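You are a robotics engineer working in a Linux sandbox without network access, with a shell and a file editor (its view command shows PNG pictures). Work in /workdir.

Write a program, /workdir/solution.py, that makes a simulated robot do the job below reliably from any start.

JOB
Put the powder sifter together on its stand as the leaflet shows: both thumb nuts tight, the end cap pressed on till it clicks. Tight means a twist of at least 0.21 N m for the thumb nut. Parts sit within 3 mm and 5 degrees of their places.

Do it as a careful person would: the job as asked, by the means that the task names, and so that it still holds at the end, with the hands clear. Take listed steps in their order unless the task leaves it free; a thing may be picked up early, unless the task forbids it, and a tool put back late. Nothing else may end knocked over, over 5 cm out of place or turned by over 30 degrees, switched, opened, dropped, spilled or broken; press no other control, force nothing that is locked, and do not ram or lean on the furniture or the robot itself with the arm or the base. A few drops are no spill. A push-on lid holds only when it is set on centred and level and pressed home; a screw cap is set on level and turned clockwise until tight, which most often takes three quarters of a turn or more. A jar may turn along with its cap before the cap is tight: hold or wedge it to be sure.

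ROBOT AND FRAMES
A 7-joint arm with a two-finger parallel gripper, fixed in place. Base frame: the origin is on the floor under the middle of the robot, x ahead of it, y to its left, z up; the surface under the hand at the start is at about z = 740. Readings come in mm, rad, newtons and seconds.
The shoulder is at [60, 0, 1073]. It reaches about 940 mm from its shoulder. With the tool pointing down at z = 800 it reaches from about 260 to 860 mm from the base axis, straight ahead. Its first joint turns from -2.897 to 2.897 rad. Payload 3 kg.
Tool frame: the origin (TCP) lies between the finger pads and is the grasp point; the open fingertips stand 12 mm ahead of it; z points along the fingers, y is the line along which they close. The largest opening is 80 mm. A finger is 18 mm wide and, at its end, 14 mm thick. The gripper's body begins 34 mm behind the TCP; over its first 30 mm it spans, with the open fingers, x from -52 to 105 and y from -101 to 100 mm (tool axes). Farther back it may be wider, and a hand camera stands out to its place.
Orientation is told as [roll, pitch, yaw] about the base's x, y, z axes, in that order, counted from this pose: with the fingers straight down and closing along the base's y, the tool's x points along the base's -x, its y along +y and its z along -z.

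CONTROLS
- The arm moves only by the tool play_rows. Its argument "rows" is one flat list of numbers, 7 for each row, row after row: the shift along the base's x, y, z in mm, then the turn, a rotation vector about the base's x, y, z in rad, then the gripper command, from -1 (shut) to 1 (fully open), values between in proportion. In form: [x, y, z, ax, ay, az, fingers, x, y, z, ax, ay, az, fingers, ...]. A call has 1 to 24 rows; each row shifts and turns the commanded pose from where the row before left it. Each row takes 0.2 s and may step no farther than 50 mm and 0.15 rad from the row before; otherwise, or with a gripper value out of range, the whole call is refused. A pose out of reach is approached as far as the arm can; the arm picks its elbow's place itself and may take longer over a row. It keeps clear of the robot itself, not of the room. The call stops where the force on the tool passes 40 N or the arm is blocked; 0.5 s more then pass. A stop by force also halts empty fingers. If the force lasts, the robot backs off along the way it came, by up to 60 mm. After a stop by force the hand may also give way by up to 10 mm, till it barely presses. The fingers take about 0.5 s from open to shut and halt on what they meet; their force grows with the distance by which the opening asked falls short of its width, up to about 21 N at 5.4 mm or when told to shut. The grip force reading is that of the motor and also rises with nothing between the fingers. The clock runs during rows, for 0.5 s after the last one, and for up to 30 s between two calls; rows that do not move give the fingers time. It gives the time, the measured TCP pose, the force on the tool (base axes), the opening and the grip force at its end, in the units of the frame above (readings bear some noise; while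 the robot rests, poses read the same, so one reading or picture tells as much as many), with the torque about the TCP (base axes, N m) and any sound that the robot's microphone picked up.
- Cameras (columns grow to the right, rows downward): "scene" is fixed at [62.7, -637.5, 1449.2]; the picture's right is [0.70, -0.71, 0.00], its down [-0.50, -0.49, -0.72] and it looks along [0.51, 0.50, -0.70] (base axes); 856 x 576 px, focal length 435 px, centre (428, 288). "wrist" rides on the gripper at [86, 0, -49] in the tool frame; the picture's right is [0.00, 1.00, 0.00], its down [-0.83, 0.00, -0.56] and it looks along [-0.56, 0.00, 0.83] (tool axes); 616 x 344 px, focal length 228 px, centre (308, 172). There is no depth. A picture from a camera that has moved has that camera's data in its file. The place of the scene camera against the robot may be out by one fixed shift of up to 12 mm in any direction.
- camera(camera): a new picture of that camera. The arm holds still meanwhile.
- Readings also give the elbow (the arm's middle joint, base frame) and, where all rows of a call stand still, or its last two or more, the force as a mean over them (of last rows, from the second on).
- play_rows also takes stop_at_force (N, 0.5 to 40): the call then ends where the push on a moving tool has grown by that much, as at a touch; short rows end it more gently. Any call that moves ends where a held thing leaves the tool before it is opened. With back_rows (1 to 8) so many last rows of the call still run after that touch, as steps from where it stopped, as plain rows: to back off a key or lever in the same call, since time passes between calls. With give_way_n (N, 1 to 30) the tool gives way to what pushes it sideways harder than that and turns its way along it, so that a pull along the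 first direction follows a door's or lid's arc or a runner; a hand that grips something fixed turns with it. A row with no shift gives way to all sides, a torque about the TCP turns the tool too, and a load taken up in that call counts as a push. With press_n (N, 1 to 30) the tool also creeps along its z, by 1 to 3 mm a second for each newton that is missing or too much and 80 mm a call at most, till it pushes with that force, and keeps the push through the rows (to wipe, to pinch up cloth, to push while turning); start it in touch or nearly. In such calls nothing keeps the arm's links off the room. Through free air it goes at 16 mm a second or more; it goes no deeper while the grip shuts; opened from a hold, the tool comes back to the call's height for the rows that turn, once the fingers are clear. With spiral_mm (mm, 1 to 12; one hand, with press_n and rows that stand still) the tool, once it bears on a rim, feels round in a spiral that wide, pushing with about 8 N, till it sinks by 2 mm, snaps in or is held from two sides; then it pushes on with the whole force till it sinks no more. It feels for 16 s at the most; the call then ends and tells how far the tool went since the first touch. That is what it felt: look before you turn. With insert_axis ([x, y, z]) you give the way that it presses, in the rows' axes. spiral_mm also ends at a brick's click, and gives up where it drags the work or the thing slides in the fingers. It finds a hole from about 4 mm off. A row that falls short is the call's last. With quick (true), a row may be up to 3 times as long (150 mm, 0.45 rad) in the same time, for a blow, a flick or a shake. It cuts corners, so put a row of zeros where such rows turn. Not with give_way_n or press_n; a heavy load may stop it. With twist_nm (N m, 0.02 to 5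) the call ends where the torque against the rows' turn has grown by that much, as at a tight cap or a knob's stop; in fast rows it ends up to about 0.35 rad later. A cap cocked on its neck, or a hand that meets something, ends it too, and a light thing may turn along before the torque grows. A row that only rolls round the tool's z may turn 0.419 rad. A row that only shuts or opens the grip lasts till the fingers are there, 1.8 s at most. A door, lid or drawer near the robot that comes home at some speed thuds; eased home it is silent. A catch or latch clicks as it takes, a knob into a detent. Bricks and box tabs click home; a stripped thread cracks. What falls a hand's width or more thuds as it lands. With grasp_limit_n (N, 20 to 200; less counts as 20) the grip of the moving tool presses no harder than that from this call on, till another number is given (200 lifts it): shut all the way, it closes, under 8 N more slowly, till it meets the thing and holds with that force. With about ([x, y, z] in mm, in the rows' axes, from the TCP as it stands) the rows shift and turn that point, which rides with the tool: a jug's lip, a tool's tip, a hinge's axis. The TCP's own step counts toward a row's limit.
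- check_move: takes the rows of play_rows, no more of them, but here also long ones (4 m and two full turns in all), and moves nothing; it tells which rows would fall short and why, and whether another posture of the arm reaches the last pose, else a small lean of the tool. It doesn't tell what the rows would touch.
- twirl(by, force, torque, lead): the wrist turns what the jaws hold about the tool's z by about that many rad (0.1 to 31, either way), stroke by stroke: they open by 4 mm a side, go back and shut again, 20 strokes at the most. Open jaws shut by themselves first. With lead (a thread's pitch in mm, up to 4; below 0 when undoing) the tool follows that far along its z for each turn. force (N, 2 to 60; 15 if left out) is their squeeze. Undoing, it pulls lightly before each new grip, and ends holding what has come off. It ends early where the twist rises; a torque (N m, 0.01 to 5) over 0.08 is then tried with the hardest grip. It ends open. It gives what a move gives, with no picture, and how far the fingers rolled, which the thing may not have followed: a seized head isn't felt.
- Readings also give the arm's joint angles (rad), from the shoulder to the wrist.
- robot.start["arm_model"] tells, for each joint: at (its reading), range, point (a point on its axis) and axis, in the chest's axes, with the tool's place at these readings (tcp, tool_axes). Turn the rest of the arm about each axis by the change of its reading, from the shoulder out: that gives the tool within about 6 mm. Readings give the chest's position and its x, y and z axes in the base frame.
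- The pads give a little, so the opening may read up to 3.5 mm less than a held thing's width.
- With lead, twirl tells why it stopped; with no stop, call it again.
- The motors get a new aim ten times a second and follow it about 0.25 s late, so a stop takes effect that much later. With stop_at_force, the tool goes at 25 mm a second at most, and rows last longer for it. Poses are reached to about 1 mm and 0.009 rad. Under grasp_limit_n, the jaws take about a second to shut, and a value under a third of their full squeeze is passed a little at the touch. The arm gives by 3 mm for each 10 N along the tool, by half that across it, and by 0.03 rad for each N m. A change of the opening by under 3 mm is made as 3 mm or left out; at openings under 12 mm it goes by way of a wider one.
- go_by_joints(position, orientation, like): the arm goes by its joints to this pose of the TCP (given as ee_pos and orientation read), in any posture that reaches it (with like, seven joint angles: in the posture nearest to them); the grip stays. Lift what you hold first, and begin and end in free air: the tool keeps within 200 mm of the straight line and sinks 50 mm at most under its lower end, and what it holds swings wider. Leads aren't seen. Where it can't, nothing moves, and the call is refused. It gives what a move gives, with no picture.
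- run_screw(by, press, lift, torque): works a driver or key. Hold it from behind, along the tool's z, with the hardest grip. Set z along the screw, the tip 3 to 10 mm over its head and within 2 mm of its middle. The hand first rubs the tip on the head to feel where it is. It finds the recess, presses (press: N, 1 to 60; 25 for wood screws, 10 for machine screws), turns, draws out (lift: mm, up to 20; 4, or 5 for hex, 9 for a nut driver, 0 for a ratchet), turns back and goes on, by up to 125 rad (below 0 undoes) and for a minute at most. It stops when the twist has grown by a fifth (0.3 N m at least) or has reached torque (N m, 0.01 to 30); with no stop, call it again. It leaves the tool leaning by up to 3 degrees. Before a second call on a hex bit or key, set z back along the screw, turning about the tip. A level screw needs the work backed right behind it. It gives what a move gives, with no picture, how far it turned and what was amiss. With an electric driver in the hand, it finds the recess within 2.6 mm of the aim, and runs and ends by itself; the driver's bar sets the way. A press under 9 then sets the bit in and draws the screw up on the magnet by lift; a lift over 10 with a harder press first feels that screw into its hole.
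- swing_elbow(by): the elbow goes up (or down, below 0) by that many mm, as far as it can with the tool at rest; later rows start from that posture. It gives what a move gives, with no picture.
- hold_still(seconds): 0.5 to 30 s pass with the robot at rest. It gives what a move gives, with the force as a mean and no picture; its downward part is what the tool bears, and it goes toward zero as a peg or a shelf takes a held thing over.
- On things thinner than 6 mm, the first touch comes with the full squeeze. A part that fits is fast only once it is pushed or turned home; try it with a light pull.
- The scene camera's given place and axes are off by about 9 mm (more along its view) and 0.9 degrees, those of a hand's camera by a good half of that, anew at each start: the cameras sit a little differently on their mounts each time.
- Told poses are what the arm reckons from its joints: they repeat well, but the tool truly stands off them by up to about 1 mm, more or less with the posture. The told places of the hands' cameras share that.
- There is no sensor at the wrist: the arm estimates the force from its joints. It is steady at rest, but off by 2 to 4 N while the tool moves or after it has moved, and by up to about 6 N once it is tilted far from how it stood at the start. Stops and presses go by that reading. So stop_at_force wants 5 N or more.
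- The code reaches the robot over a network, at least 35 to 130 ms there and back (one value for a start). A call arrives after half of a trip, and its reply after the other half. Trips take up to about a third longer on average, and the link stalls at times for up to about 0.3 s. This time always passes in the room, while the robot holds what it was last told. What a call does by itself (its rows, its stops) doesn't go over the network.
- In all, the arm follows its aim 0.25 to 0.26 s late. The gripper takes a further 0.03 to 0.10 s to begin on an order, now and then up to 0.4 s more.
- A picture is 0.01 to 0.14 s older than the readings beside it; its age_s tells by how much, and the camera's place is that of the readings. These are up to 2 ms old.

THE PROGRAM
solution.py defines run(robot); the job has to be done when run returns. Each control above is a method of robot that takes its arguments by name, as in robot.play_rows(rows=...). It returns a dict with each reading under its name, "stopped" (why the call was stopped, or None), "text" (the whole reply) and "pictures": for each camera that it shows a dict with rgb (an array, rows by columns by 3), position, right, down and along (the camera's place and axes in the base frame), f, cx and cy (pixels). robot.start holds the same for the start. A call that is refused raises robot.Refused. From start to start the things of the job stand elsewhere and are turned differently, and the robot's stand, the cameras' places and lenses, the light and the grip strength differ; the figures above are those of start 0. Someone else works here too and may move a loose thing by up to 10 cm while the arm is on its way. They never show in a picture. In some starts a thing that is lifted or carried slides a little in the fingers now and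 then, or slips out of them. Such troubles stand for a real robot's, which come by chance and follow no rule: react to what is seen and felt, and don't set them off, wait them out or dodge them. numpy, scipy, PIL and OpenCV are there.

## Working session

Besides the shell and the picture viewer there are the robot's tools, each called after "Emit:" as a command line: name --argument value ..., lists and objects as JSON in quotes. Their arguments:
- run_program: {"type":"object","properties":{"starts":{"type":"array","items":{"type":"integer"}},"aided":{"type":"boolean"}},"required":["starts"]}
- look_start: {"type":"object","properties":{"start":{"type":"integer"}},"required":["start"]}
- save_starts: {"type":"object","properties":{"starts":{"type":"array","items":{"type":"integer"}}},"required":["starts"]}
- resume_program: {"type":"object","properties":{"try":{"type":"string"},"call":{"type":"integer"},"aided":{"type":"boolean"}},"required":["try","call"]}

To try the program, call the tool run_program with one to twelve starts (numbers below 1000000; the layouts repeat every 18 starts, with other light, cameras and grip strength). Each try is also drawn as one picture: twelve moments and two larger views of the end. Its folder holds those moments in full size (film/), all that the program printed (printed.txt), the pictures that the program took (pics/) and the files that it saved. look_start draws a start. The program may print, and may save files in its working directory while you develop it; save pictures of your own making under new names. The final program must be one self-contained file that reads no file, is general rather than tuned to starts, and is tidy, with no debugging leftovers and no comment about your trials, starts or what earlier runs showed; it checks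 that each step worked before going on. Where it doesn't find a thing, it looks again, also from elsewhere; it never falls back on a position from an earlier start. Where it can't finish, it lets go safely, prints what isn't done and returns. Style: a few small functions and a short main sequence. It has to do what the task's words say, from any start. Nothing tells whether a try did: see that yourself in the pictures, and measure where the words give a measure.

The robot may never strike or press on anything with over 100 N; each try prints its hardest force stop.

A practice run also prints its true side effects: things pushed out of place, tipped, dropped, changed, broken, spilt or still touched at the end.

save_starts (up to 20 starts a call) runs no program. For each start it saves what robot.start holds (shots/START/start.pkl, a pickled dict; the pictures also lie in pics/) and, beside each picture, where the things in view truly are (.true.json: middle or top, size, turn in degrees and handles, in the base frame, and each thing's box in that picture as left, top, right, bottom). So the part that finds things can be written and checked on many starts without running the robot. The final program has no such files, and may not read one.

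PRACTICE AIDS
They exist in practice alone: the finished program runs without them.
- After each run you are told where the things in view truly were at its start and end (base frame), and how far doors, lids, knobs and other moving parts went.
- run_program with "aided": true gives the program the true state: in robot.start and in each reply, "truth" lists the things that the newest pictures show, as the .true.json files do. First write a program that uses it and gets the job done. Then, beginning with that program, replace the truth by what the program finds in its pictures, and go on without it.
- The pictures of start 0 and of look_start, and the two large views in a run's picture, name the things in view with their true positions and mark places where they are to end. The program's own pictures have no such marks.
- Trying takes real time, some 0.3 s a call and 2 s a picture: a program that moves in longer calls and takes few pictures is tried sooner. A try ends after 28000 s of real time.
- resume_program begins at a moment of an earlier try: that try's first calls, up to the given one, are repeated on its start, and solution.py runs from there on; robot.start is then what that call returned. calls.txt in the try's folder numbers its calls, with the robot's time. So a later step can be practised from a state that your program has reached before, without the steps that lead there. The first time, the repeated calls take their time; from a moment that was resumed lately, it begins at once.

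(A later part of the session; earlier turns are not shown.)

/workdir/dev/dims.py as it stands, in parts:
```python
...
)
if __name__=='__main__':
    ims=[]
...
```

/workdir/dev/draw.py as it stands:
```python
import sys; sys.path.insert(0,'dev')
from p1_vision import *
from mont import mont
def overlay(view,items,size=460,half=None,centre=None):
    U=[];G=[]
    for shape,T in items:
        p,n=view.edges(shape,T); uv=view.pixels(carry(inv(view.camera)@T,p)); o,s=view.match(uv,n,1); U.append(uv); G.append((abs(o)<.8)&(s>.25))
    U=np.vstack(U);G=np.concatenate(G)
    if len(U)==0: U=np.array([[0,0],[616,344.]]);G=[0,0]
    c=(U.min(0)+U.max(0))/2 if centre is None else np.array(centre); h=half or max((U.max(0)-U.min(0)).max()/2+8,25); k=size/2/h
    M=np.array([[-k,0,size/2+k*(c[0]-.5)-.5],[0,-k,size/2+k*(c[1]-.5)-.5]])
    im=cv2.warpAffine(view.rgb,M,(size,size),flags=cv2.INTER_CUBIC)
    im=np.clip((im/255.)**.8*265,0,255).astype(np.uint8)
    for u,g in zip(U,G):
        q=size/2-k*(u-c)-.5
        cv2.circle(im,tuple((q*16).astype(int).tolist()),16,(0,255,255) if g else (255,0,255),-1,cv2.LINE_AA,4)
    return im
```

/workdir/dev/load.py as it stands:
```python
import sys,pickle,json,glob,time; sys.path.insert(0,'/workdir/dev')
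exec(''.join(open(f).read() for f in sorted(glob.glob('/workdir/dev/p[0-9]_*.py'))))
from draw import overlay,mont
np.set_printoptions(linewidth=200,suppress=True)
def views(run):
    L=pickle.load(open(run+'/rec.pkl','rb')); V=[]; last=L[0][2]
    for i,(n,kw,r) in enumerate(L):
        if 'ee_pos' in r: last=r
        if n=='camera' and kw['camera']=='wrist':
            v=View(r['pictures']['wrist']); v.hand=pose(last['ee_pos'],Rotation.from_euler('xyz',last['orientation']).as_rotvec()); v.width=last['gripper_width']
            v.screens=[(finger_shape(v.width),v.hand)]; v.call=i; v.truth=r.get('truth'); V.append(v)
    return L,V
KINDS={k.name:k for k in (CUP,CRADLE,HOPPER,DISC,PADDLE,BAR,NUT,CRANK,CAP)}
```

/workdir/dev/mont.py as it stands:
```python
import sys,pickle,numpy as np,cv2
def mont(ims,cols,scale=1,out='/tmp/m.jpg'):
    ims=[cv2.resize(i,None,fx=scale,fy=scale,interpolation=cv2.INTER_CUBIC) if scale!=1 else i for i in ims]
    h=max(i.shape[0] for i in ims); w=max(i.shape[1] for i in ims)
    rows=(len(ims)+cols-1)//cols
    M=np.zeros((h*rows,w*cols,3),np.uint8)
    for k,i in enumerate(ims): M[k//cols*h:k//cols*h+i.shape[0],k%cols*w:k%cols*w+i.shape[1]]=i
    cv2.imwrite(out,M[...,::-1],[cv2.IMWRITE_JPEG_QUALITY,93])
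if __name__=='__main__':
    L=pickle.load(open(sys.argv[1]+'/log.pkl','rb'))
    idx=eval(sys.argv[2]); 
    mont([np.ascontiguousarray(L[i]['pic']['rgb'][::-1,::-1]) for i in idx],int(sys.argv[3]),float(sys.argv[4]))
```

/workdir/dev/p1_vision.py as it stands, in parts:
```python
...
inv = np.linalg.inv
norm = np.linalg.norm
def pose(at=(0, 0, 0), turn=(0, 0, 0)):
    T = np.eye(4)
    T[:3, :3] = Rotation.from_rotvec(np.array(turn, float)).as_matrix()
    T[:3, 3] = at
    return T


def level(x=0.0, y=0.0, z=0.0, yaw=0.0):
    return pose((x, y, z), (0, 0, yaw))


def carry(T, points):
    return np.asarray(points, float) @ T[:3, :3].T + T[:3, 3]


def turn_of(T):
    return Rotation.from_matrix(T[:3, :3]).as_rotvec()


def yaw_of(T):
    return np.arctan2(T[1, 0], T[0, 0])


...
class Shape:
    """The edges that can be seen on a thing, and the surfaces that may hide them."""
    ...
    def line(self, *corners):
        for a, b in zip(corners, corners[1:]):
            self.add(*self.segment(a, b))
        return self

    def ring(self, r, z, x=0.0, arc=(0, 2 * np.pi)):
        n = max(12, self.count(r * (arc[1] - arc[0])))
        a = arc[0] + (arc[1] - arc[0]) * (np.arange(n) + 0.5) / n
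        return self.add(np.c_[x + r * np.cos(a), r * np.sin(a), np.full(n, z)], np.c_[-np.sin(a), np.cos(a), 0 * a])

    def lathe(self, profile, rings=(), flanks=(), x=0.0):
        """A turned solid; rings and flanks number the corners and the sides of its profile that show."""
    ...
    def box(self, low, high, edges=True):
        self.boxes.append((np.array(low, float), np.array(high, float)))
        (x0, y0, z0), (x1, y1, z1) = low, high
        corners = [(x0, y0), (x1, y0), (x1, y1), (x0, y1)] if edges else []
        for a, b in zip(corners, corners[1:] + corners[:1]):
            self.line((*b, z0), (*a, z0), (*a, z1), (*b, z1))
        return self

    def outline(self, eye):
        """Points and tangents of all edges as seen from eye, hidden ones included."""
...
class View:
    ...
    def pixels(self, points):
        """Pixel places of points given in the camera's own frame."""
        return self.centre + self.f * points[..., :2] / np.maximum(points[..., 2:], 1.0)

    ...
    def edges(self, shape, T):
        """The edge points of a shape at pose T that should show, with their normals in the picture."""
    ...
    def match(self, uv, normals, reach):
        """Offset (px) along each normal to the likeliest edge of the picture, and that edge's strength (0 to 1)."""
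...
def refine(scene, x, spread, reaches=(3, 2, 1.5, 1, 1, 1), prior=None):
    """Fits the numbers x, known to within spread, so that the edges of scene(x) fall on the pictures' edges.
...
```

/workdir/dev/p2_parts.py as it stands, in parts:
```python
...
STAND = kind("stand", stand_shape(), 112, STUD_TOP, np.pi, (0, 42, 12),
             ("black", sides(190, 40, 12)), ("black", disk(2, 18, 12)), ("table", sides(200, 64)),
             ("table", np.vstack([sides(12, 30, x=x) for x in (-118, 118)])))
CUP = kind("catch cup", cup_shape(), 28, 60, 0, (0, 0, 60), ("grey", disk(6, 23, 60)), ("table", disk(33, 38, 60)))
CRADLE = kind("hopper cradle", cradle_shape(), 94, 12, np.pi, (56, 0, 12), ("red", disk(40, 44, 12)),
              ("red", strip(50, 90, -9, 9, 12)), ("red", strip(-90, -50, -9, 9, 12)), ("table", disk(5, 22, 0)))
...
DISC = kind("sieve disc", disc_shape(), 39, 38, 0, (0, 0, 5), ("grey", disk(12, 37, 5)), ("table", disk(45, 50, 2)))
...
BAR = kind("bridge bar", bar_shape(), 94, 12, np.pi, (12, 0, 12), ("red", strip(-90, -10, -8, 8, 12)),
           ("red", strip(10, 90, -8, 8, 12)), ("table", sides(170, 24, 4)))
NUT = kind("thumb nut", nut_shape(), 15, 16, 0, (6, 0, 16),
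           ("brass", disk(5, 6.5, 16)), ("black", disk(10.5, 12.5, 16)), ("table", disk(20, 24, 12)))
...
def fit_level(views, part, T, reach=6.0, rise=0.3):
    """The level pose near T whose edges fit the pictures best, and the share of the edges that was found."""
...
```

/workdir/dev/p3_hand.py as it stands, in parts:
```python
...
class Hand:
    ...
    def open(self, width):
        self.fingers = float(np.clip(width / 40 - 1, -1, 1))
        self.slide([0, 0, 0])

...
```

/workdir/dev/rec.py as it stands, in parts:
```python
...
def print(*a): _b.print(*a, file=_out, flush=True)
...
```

View /tmp/m.jpg

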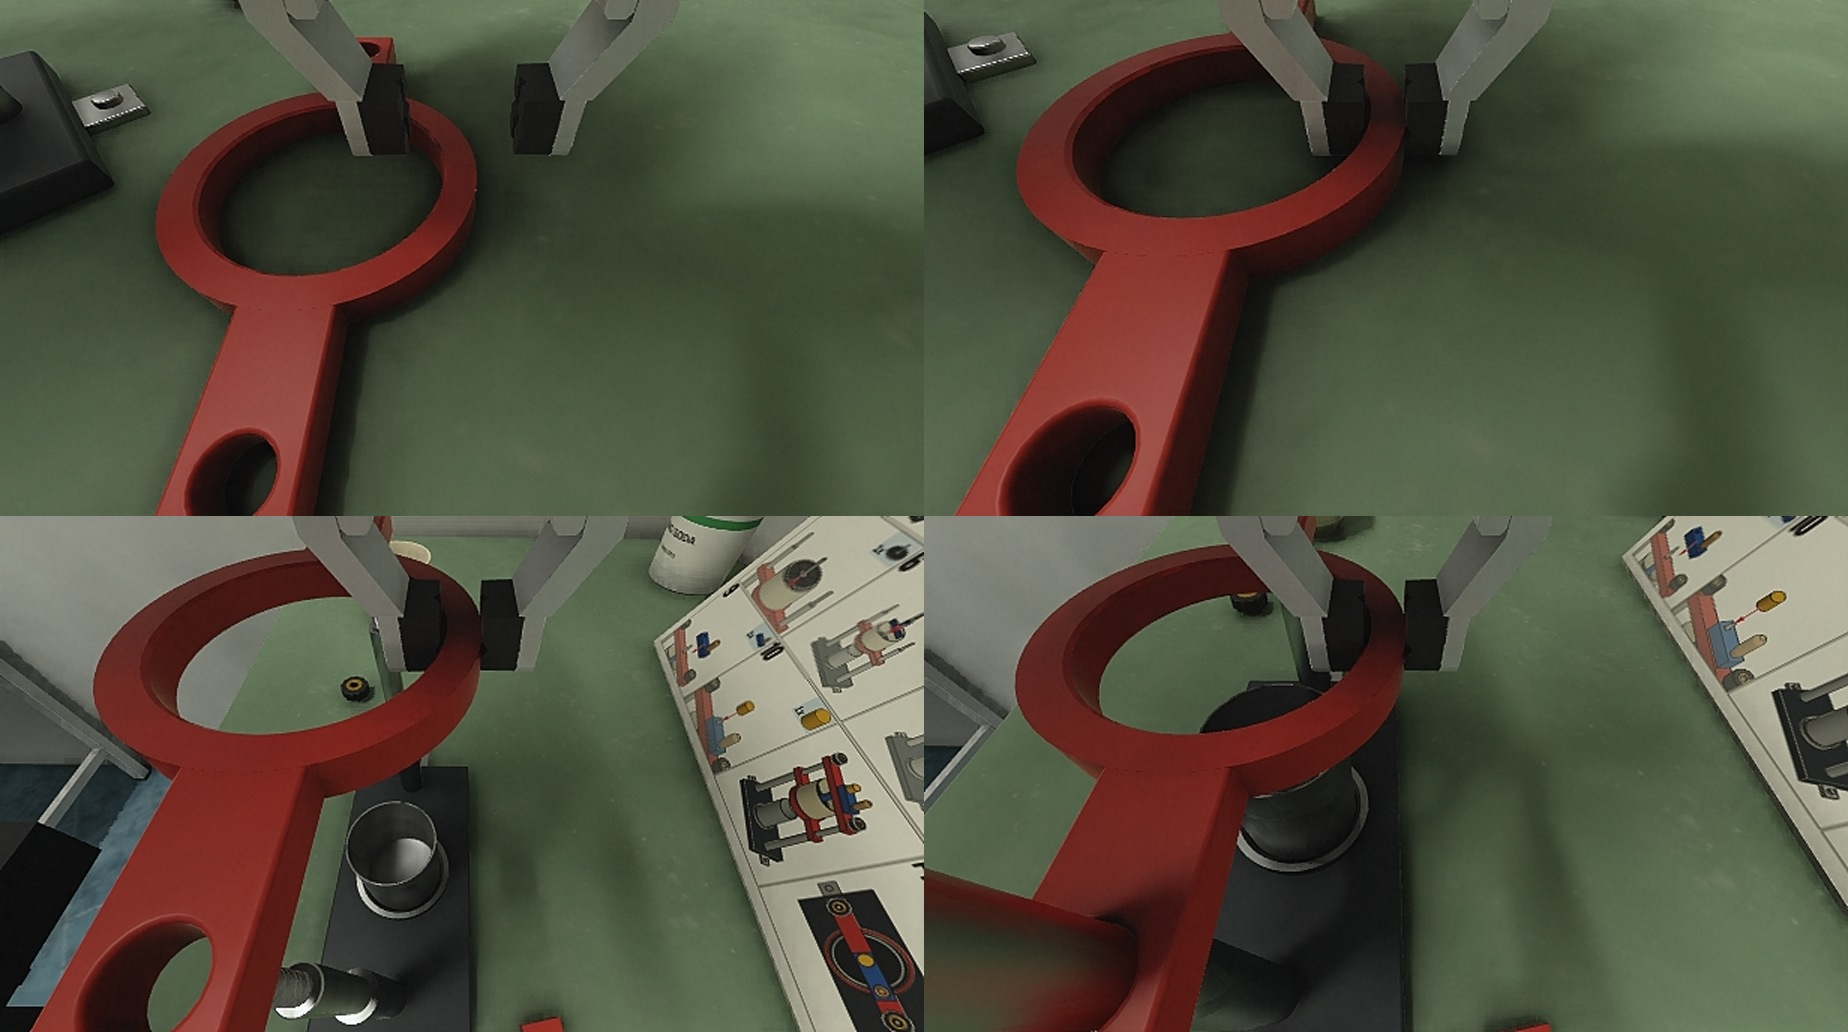

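```bash
cd /workdir && cat > dev/dims2.py <<'EOF'
exec(open('dev/load.py').read())
def fitdims(make,p0,sp,views,poses,psp,iters=(2,1.5,1,1,1,1,1)):
    p=np.array(p0,float); sp=np.array(sp,float); poses=[T.copy() for T in poses]; X=np.zeros((len(views),6))
    for reach in iters:
        n=len(p)+6*len(views); H=np.eye(n); g=np.r_[(p0-p)/sp,(-X/np.array(psp)).ravel()]; sh=[]
        S=make(p); Sn=[make(p+d) for d in np.diag(sp*1e-3)]
        for i,v in enumerate(views):
            T=poses[i]@pose(X[i,:3],X[i,3:]); loc=inv(v.camera)@T; eye=inv(loc)[:3,3]
            allp,_=S.outline(eye); pts,nr=v.edges(S,T)
            idx=[np.argmin(norm(allp-q,axis=1)) for q in pts]
            uv=v.pixels(carry(loc,pts)); o,s=v.match(uv,nr,reach); w=2*s/(1+(o/(.6*reach))**2)**2
            J=np.zeros((n,len(pts)))
            for k,s2 in enumerate(Sn):
                q=s2.outline(eye)[0]
                if len(q)==len(allp): J[k]=((v.pixels(carry(loc,q[idx]))-uv)*nr).sum(1)*1e3
            for k in range(6):
                x=X[i].copy(); x[k]+=psp[i][k]*1e-3
                J[len(p)+6*i+k]=((v.pixels(carry(inv(v.camera)@poses[i]@pose(x[:3],x[3:]),pts))-uv)*nr).sum(1)*1e3
            H+=(J*w)@J.T; g+=J@(w*o); sh.append(np.mean((abs(o)<.8)&(s>.25)))
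        d=np.linalg.solve(H,g); p+=sp*d[:len(p)]; X+=np.array(psp)*d[len(p):].reshape(-1,6)
    print(p.round(2),(sp*np.sqrt(np.diag(inv(H)))[:len(p)]).round(2),np.round(sh,2)); print(np.c_[X[:,:3].round(2),np.degrees(X[:,3:]).round(2)])
    return p,[T@pose(x[:3],x[3:]) for T,x in zip(poses,X)]
L,V=views('runs/008_start17')
M=pose((1.4,2.9,0.2),np.array([-6.5,-12.2,8.9])/1e3)
for v in V: v.camera=v.told@M
if __name__=='__main__':
    def mk(p):
        R,r,rc,zc,hw,h,rh,ln=p
        s=Shape().lathe([(r,0),(R,0),(R,h),(rc,h),(r,zc),(r,0)],rings=(0,3,4))
        for side in (-1,1):
            s.box((66*side-27,-hw,0),(66*side+27,hw,h),edges=False).ring(rh,h,80*side).ring(rh,0,80*side) if 0 else s.box((66*side-27,-hw,0),(66*side+27,hw,h),edges=False).ring(rh,h,80*side)
            for z in (0,h):
                s.ring(R,z,arc=np.pi/2*side+np.array([-1.31,1.31]))
                s.line((45.5*side,-hw,z),(ln*side,-hw,z),(ln*side,hw,z),(45.5*side,hw,z))
        return s
    T0,sh=fit_level(V[15:17],CRADLE,level(586.2,321.1,740,np.radians(138)),reach=3); print(T0[:3,3],sh)
    held=inv(V[17].hand)@T0
    vs=V[15:20]; poses=[T0,T0]+[v.hand@held for v in V[17:20]]
    psp=[(2,2,.3,.003,.003,.02)]*2+[(2,2,.3,.01,.01,.03)]*3
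    p,Ts=fitdims(mk,np.array([47,36.6,38,10.5,12,12,7,93]),[.5,.5,1,1,.5,.3,.5,.5],vs,poses,psp)
    mont([overlay(v,[(mk(p),T)],size=800) for v,T in list(zip(vs,Ts))[1::3]],2)
EOF
python3 dev/dims2.py
```

```text
[586.33436241 321.00090408 739.67463811] 0.5971563981042654
[47.01 36.82 37.7  10.53 11.57 11.62  7.29 93.  ] [0.03 0.03 0.03 0.05 0.02 0.05 0.03 0.5 ] [0.8  0.91 0.89 0.88 0.85]
[[ 0.15  0.1   0.33  0.04 -0.04 -0.03]
 [ 0.31 -0.07  0.27  0.11  0.03  0.1 ]
 [ 0.73 -0.31  0.57  0.19  0.14 -0.12]
 [ 0.58 -0.55  0.61  0.18  0.11 -0.12]
 [ 0.9  -0.08  0.49  0.27  0.21 -0.16]]
```

View /tmp/m.jpg

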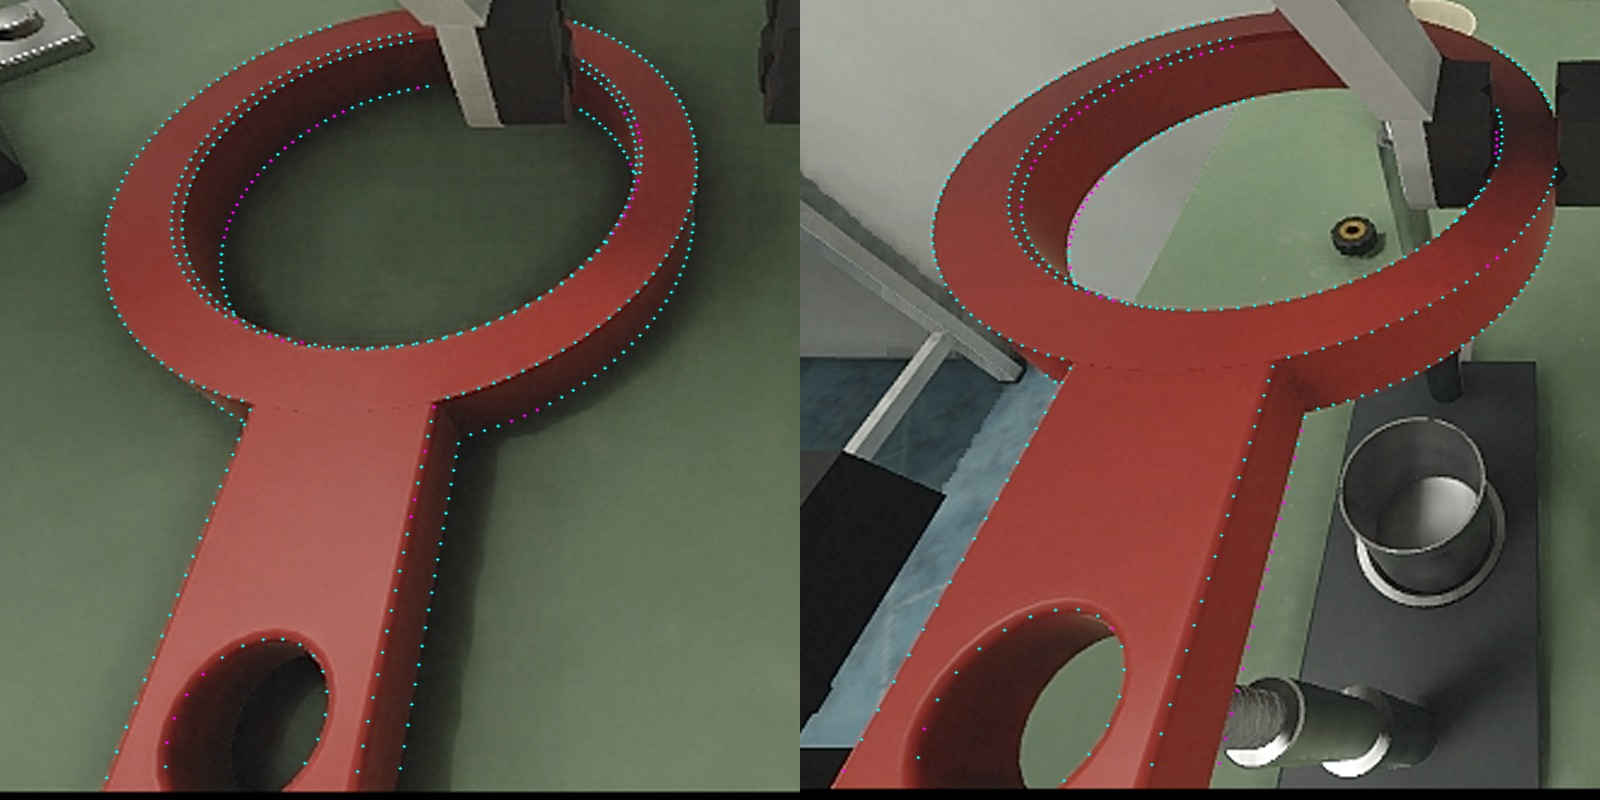

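```bash
cd /workdir && cat > /tmp/d3.py <<'EOF'
__name__='x'; exec(open('dev/dims2.py').read())
def mk(p):
    R,r,rc,zc,hw,e,rh,rb,zb=p; h=12
    s=Shape().lathe([(rb,zb),(R,0),(R,h),(rc,h),(r,zc),(rb,zb)],rings=(0,3,4))
    for side in (-1,1):
        s.box((66*side-27,-hw,e),(66*side+27,hw,h-e),edges=False).ring(rh,h-e,80*side)
        for z in (0,h): s.ring(R,z,arc=np.pi/2*side+np.array([-1.31,1.31]))
        for z in (e,h-e): s.line((45.5*side,-hw,z),(92.7*side,-hw,z),(92.7*side,hw,z),(45.5*side,hw,z))
    return s
T0=level(586.4,321.1,739.9,np.radians(138)); T0,sh=fit_level(V[15:17],CRADLE,T0,reach=3)
held=inv(V[17].hand)@T0
vs=V[15:20]; poses=[T0,T0]+[v.hand@held for v in V[17:20]]
psp=[(2,2,.3,.003,.003,.02)]*2+[(2,2,.3,.01,.01,.03)]*3
p,Ts=fitdims(mk,np.array([47,36.7,37.8,10.8,11.7,.3,7.3,36.7,0]),[.5,.5,1,1,.5,.3,.5,.5,.01],vs,poses,psp)
def mkn(p):
    r0,z0,R,R2,h,rb,ri=p
    return Shape(1.0).lathe([(r0,0),(r0,z0),(R,z0),(R2,h),(rb,h),(ri,h),(ri,0)],rings=(0,2,3,4,5),flanks=(0,2))
T0,sh=fit_level(V[50:52],NUT,level(470.4,-4.6,740),reach=3); print(T0[:3,3],sh)
held=inv(V[52].hand)@T0
vs=V[50:56]; poses=[T0,T0]+[v.hand@held for v in V[52:56]]
psp=[(2,2,.3,.003,.003,1e-6)]*2+[(2,2,.3,.01,.01,1e-6)]*4
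p,Ts=fitdims(mkn,np.array([8.6,6,14.4,14.4,16,7.4,4.2]),[.5,.5,.5,.5,.3,.5,.5],vs,poses,psp)
mont([overlay(v,[(mkn(p),T)],size=500) for v,T in list(zip(vs,Ts))[1:5]],4)
EOF
python3 /tmp/d3.py
```

```text
[46.98 36.75 37.69 10.92 11.69  0.42  7.4  37.38  0.  ] [0.03 0.03 0.03 0.03 0.03 0.04 0.03 0.06 0.01] [0.8  0.91 0.93 0.94 0.76]
[[-0.    0.17  0.06  0.03 -0.05 -0.34]
 [ 0.15 -0.04  0.    0.11  0.   -0.33]
 [ 0.57 -0.28  0.31  0.16  0.12 -0.63]
 [ 0.44 -0.5   0.34  0.15  0.08 -0.65]
 [ 0.78 -0.02  0.21  0.24  0.18 -0.3 ]]
[470.47868401  -4.65256471 739.60487999] 0.777027027027027
[ 8.41  5.62 14.48 14.23 16.05  7.29  4.32] [0.28 0.24 0.09 0.06 0.18 0.04 0.04] [0.88 0.64 0.65 0.69 0.72 0.62]
[[ 0.14  0.11  0.07  0.01 -0.01  0.  ]
 [-0.06  0.05 -0.05 -0.01  0.02 -0.  ]
 [-0.17  1.08  0.05 -0.26  0.13  0.  ]
 [-0.48  1.34  0.02 -0.15 -0.04 -0.  ]
 [-0.3   0.69  0.06 -0.2   0.19 -0.  ]
 [-0.04  1.09 -0.13 -0.73  0.43  0.  ]]
```

View /tmp/m.jpg

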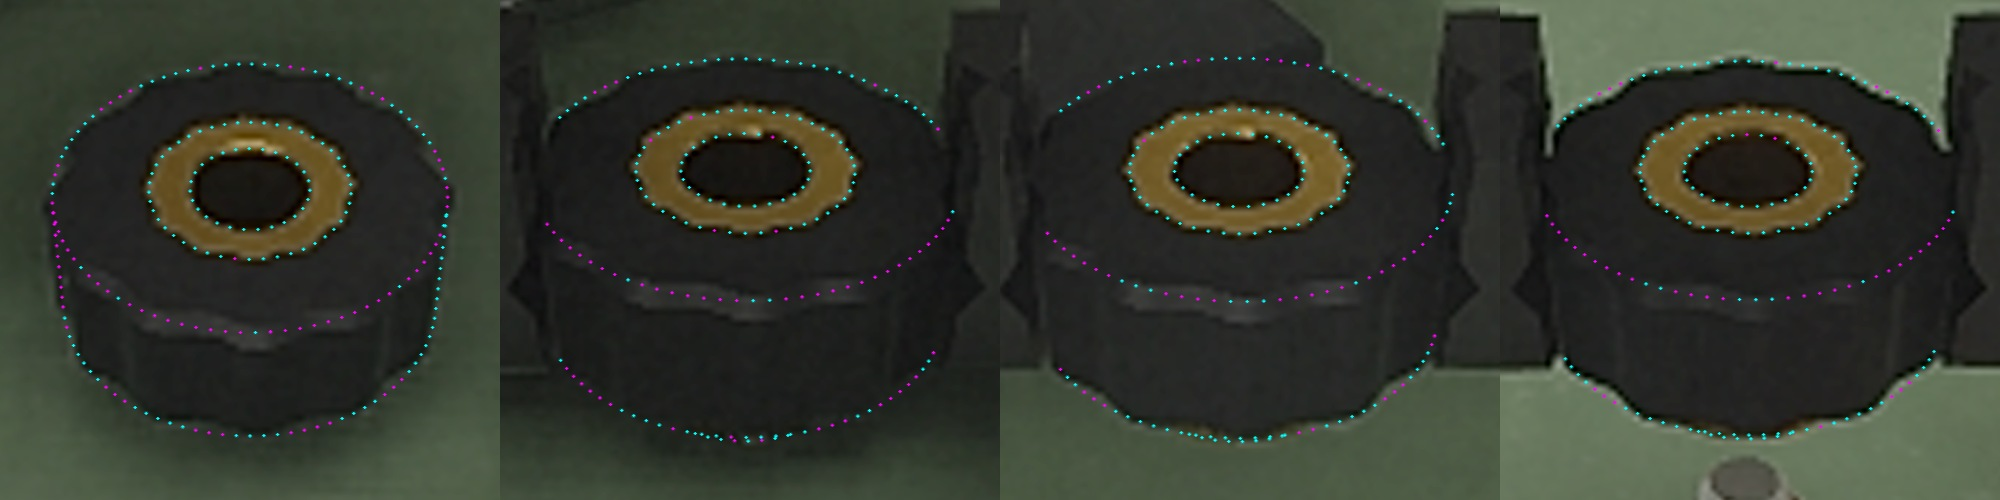

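```bash
cd /workdir && cat > /tmp/d4.py <<'EOF'
__name__='x'; exec(open('dev/dims2.py').read())
for v in V[8:56:3]:
    T=inv(v.hand)@v.told; print(v.call,T[:3,3].round(2),(1e3*turn_of(inv(inv(V[0].hand)@V[0].told)@T)).round(1), L[v.call][2]['pictures']['wrist'].get('age_s'))
p=L[162][2]['pictures']['wrist']; print({k:p[k] for k in p if k!='rgb'}); print({k:v for k,v in L[162][2].items() if k!='pictures'})
for i in (52,53,54,55):
    v=V[i]; T=v.hand@level(0,0,-16); x,sh,sc=refine(lambda x:[(v,NUT.shape,T@level(*x))],np.zeros(3),(2,2,.2)); print(x.round(2),sh)
for i in (10,11,12,13):
    v=V[i]; T=v.hand@level(0,0,-50); x,sh,sc=refine(lambda x:[(v,CUP.shape,T@level(*x))],np.zeros(3),(2,2,.2)); print(x.round(2),sh)
for i in (45,46,47,48):
    v=V[i]; T=v.hand@level(0,0,-14); x,sh,sc=refine(lambda x:[(v,BAR.shape,T@level(*x))],np.zeros(4),(2,2,.2,.01)); print(x.round(3),sh)
for i in (31,32,33,34):
    v=V[i]; T=v.hand@level(0,0,-30); x,sh,sc=refine(lambda x:[(v,DISC.shape,T@level(*x))],np.zeros(3),(2,2,.2)); print(x.round(3),sh)
EOF
python3 /tmp/d4.py
```

```text
19 [-85.57  -0.53  49.64] [-0.1 -1.  -1.1] 0.077
29 [-85.39   0.17  49.43] [ 0.1 -1.  -0.9] 0.085
41 [-85.29   0.5   49.45] [-0.5 -2.4 -0.9] 0.103
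49 [-85.55  -0.3   49.33] [-0.6 -1.4 -0.2] 0.091
58 [-85.65   0.12  49.49] [-1.4 -1.9 -0.5] 0.074
65 [-85.13   0.13  48.9 ] [-0.7 -1.6 -0.9] 0.096
74 [-85.41   0.03  49.67] [-0.9 -1.2  0.6] 0.076
84 [-85.79   0.27  49.07] [-2.3 -1.4  0.1] 0.1
92 [-85.85   0.55  49.43] [-1.1 -1.6 -1.6] 0.08
103 [-85.91   0.26  49.39] [-1.7 -1.2  0.3] 0.074
112 [-86.14   0.59  49.5 ] [-1.2 -1.4 -0.2] 0.072
123 [-85.76   0.34  49.44] [-0.5 -0.8 -0.7] 0.092
130 [-85.87   0.11  49.6 ] [-0.5 -2.5 -1.7] 0.077
140 [-85.6    0.01  49.13] [-1.  -1.9 -0.5] 0.075
150 [-85.7    0.16  49.37] [-0.2 -2.6 -0. ] 0.099
160 [-85.58   0.71  49.58] [ 0.  -2.3  0.1] 0.084
{'position': array([ 435.2,  175.7, 1012.8]), 'right': array([-0.8621,  0.5066, -0.0175]), 'down': array([0.4172, 0.7287, 0.5431]), 'along': array([ 0.2879,  0.4608, -0.8395]), 'f': 228.3, 'cx': 308.0, 'cy': 172.0, 'age_s': 0.091}
{'stopped': None, 'text': 'taken', 'taken': ''}
[ 0.9   0.25 -0.01] 0.5483870967741935
[ 0.95  0.73 -0.01] 0.5860215053763441
[ 0.68  0.1  -0.06] 0.5913978494623656
[ 0.94  0.12 -0.03] 0.521505376344086
[-0.04  0.1  -0.18] 0.6747967479674797
[ 0.06  0.36 -0.11] 0.6094420600858369
[-0.08  0.29 -0.07] 0.7296137339055794
[-0.07  0.04 -0.22] 0.7894736842105263
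[-0.626 -0.199 -0.128 -0.002] 0.9079754601226994
[-0.195  0.234 -0.105 -0.002] 0.9320987654320988
[-0.076  0.119 -0.291 -0.002] 0.9316770186335404
[-0.159  0.027 -0.19  -0.002] 0.906832298136646
[ 0.066  0.34  -0.126] 0.9125
[ 0.26   0.615 -0.195] 0.8805970149253731
[-0.006  0.421 -0.426] 0.8854489164086687
[-0.278  0.283  0.118] 0.30094043887147337
```

```bash
cd /workdir && cat > /tmp/d5.py <<'EOF'
__name__='x'; exec(open('dev/dims2.py').read())
Cs=np.array([inv(v.hand)@v.told for v in V]); C=Cs[0].copy(); C[:3,3]=Cs[:,:3,3].mean(0); C[:3,:3]=Rotation.from_matrix(Cs[:,:3,:3]).mean().as_matrix()
print(C.round(4), Cs[:,:3,3].std(0))
S=level(479.4,169.5,740.5,np.radians(-90))
S,sh=fit_level(V[:5],STAND,S,reach=3); print(S[:3,3],np.degrees(yaw_of(S)),sh)
for i in (0,1,2,3,4,12,13,14,19,20,21,26,27,28,33,34,35,40,41,42,47,48,49,54,55):
    v=V[i]; o=[]
    for cam in (v.told@M, v.hand@C@M):
        v.camera=cam
        x,sh,sc=refine(lambda x:[(v,STAND.shape,pose(x)@S)],np.zeros(3),(1,1,1)); o+=[*x,sh]
    print(v.call,np.round(o,2), L[v.call-1][2]['ee_pos'])
EOF
python3 /tmp/d5.py
```

```text
[[  0.0006   0.827    0.5621 -85.7774]
 [  1.      -0.0002  -0.0008   0.1229]
 [ -0.0006   0.5621  -0.827   49.4356]
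 [  0.       0.       0.       1.    ]] [0.32609331 0.29580896 0.19945398]
[479.44163195 169.49438435 740.46835617] -90.0757508767983 0.8763498920086393
2 [ 0.1   0.26 -0.23  0.93  0.22 -0.42 -0.33  0.93] [361.7, 184.6, 968.9]
4 [-0.14  0.3   0.66  0.86 -0.5   0.17  0.76  0.85] [441.2, 238.3, 1009.1]
6 [ 0.07 -0.36  0.54  0.86  0.68 -0.3   0.11  0.84] [497.6, 174.3, 1014.1]
8 [ 0.03 -0.29 -0.01  0.93 -0.04  0.3   0.05  0.93] [445.2, 86.8, 1010.1]
10 [-0.42  0.13 -0.31  0.89 -0.98  0.05  0.06  0.89] [548.2, 129.5, 1010.0]
31 [-0.37  0.44 -0.    0.6  -0.34  0.42 -0.21  0.6 ] [479.7, 169.1, 821.1]
38 [ 0.2   0.28 -0.38  0.55 -0.07  0.24 -0.44  0.55] [479.8, 170.2, 802.7]
41 [-0.04  0.53 -0.47  0.58 -0.11  0.15 -0.28  0.66] [479.3, 169.5, 832.8]
53 [-0.23  0.29 -0.28  0.61 -0.07  0.12  0.04  0.6 ] [521.3, 168.9, 958.1]
58 [-0.08  0.55 -0.86  0.5  -0.17  0.4  -1.07  0.49] [521.0, 169.0, 858.2]
61 [ 0.24  0.58 -0.39  0.48  0.    0.3  -0.44  0.53] [520.6, 168.8, 888.9]
74 [-0.16  0.52 -0.16  0.37 -0.15  0.12 -0.33  0.36] [521.7, 169.0, 918.3]
79 [-0.    0.35 -0.44  0.38 -0.18  0.39 -0.28  0.39] [521.0, 169.7, 892.3]
82 [-0.08  0.51 -0.38  0.38 -0.12  0.42 -0.47  0.38] [520.6, 169.7, 922.0]
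94 [-0.5   0.26  0.16  0.56  0.07  0.32  0.2   0.58] [481.3, 167.9, 943.1]
100 [-0.13  0.58  0.27  0.46 -0.11  0.43  0.11  0.44] [480.1, 168.1, 890.9]
103 [-0.3   0.45  0.27  0.49 -0.21  0.4   0.36  0.45] [480.0, 167.8, 921.0]
116 [ 0.24  0.01 -0.4   0.68  0.51 -0.05 -0.32  0.68] [481.0, 168.0, 962.6]
123 [ 0.49  0.29 -0.38  0.64  0.62 -0.05 -0.4   0.64] [480.0, 168.2, 917.5]
126 [ 0.54  0.1  -0.25  0.7   0.48 -0.21 -0.43  0.68] [479.4, 167.6, 947.4]
140 [ 0.15  0.13  1.16  0.05  0.03 -0.05  0.79  0.05] [479.2, 170.1, 963.9]
145 [ 0.09  0.41 -0.51  0.33 -0.14  0.16 -0.55  0.33] [479.7, 169.7, 919.0]
148 [ 0.45  0.42  0.43  0.3   0.02  0.29 -0.01  0.31] [479.3, 170.0, 948.5]
162 [-0.23 -0.38  0.2   0.43 -0.26 -0.24  0.26  0.43] [479.0, 248.6, 961.2]
166 [-0.16  0.21 -1.09  0.41 -0.33 -0.03 -0.96  0.42] [479.2, 248.4, 940.7]
```

```bash
cd /workdir && ls runs/008_start17/film; python3 - <<'EOF'
import sys; sys.path.insert(0,'dev')
from mont import mont
import cv2,glob
fs=sorted(glob.glob('runs/008_start17/film/*'))
ims=[cv2.imread(f)[...,::-1] for f in fs]
print([i.shape for i in ims])
mont([ims[3],ims[8],ims[-2],ims[-1]],2,0.9)
EOF
```

```text
00_0s.png
01_23s.png
02_36s.png
03_62s.png
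04_82s.png
05_94s.png
06_113s.png
07_126s.png
08_152s.png
09_180s.png
10_199s.png
11_231s.png
[(400, 640, 3), (400, 640, 3), (400, 640, 3), (400, 640, 3), (400, 640, 3), (400, 640, 3), (400, 640, 3), (400, 640, 3), (400, 640, 3), (400, 640, 3), (400, 640, 3), (400, 640, 3)]
```

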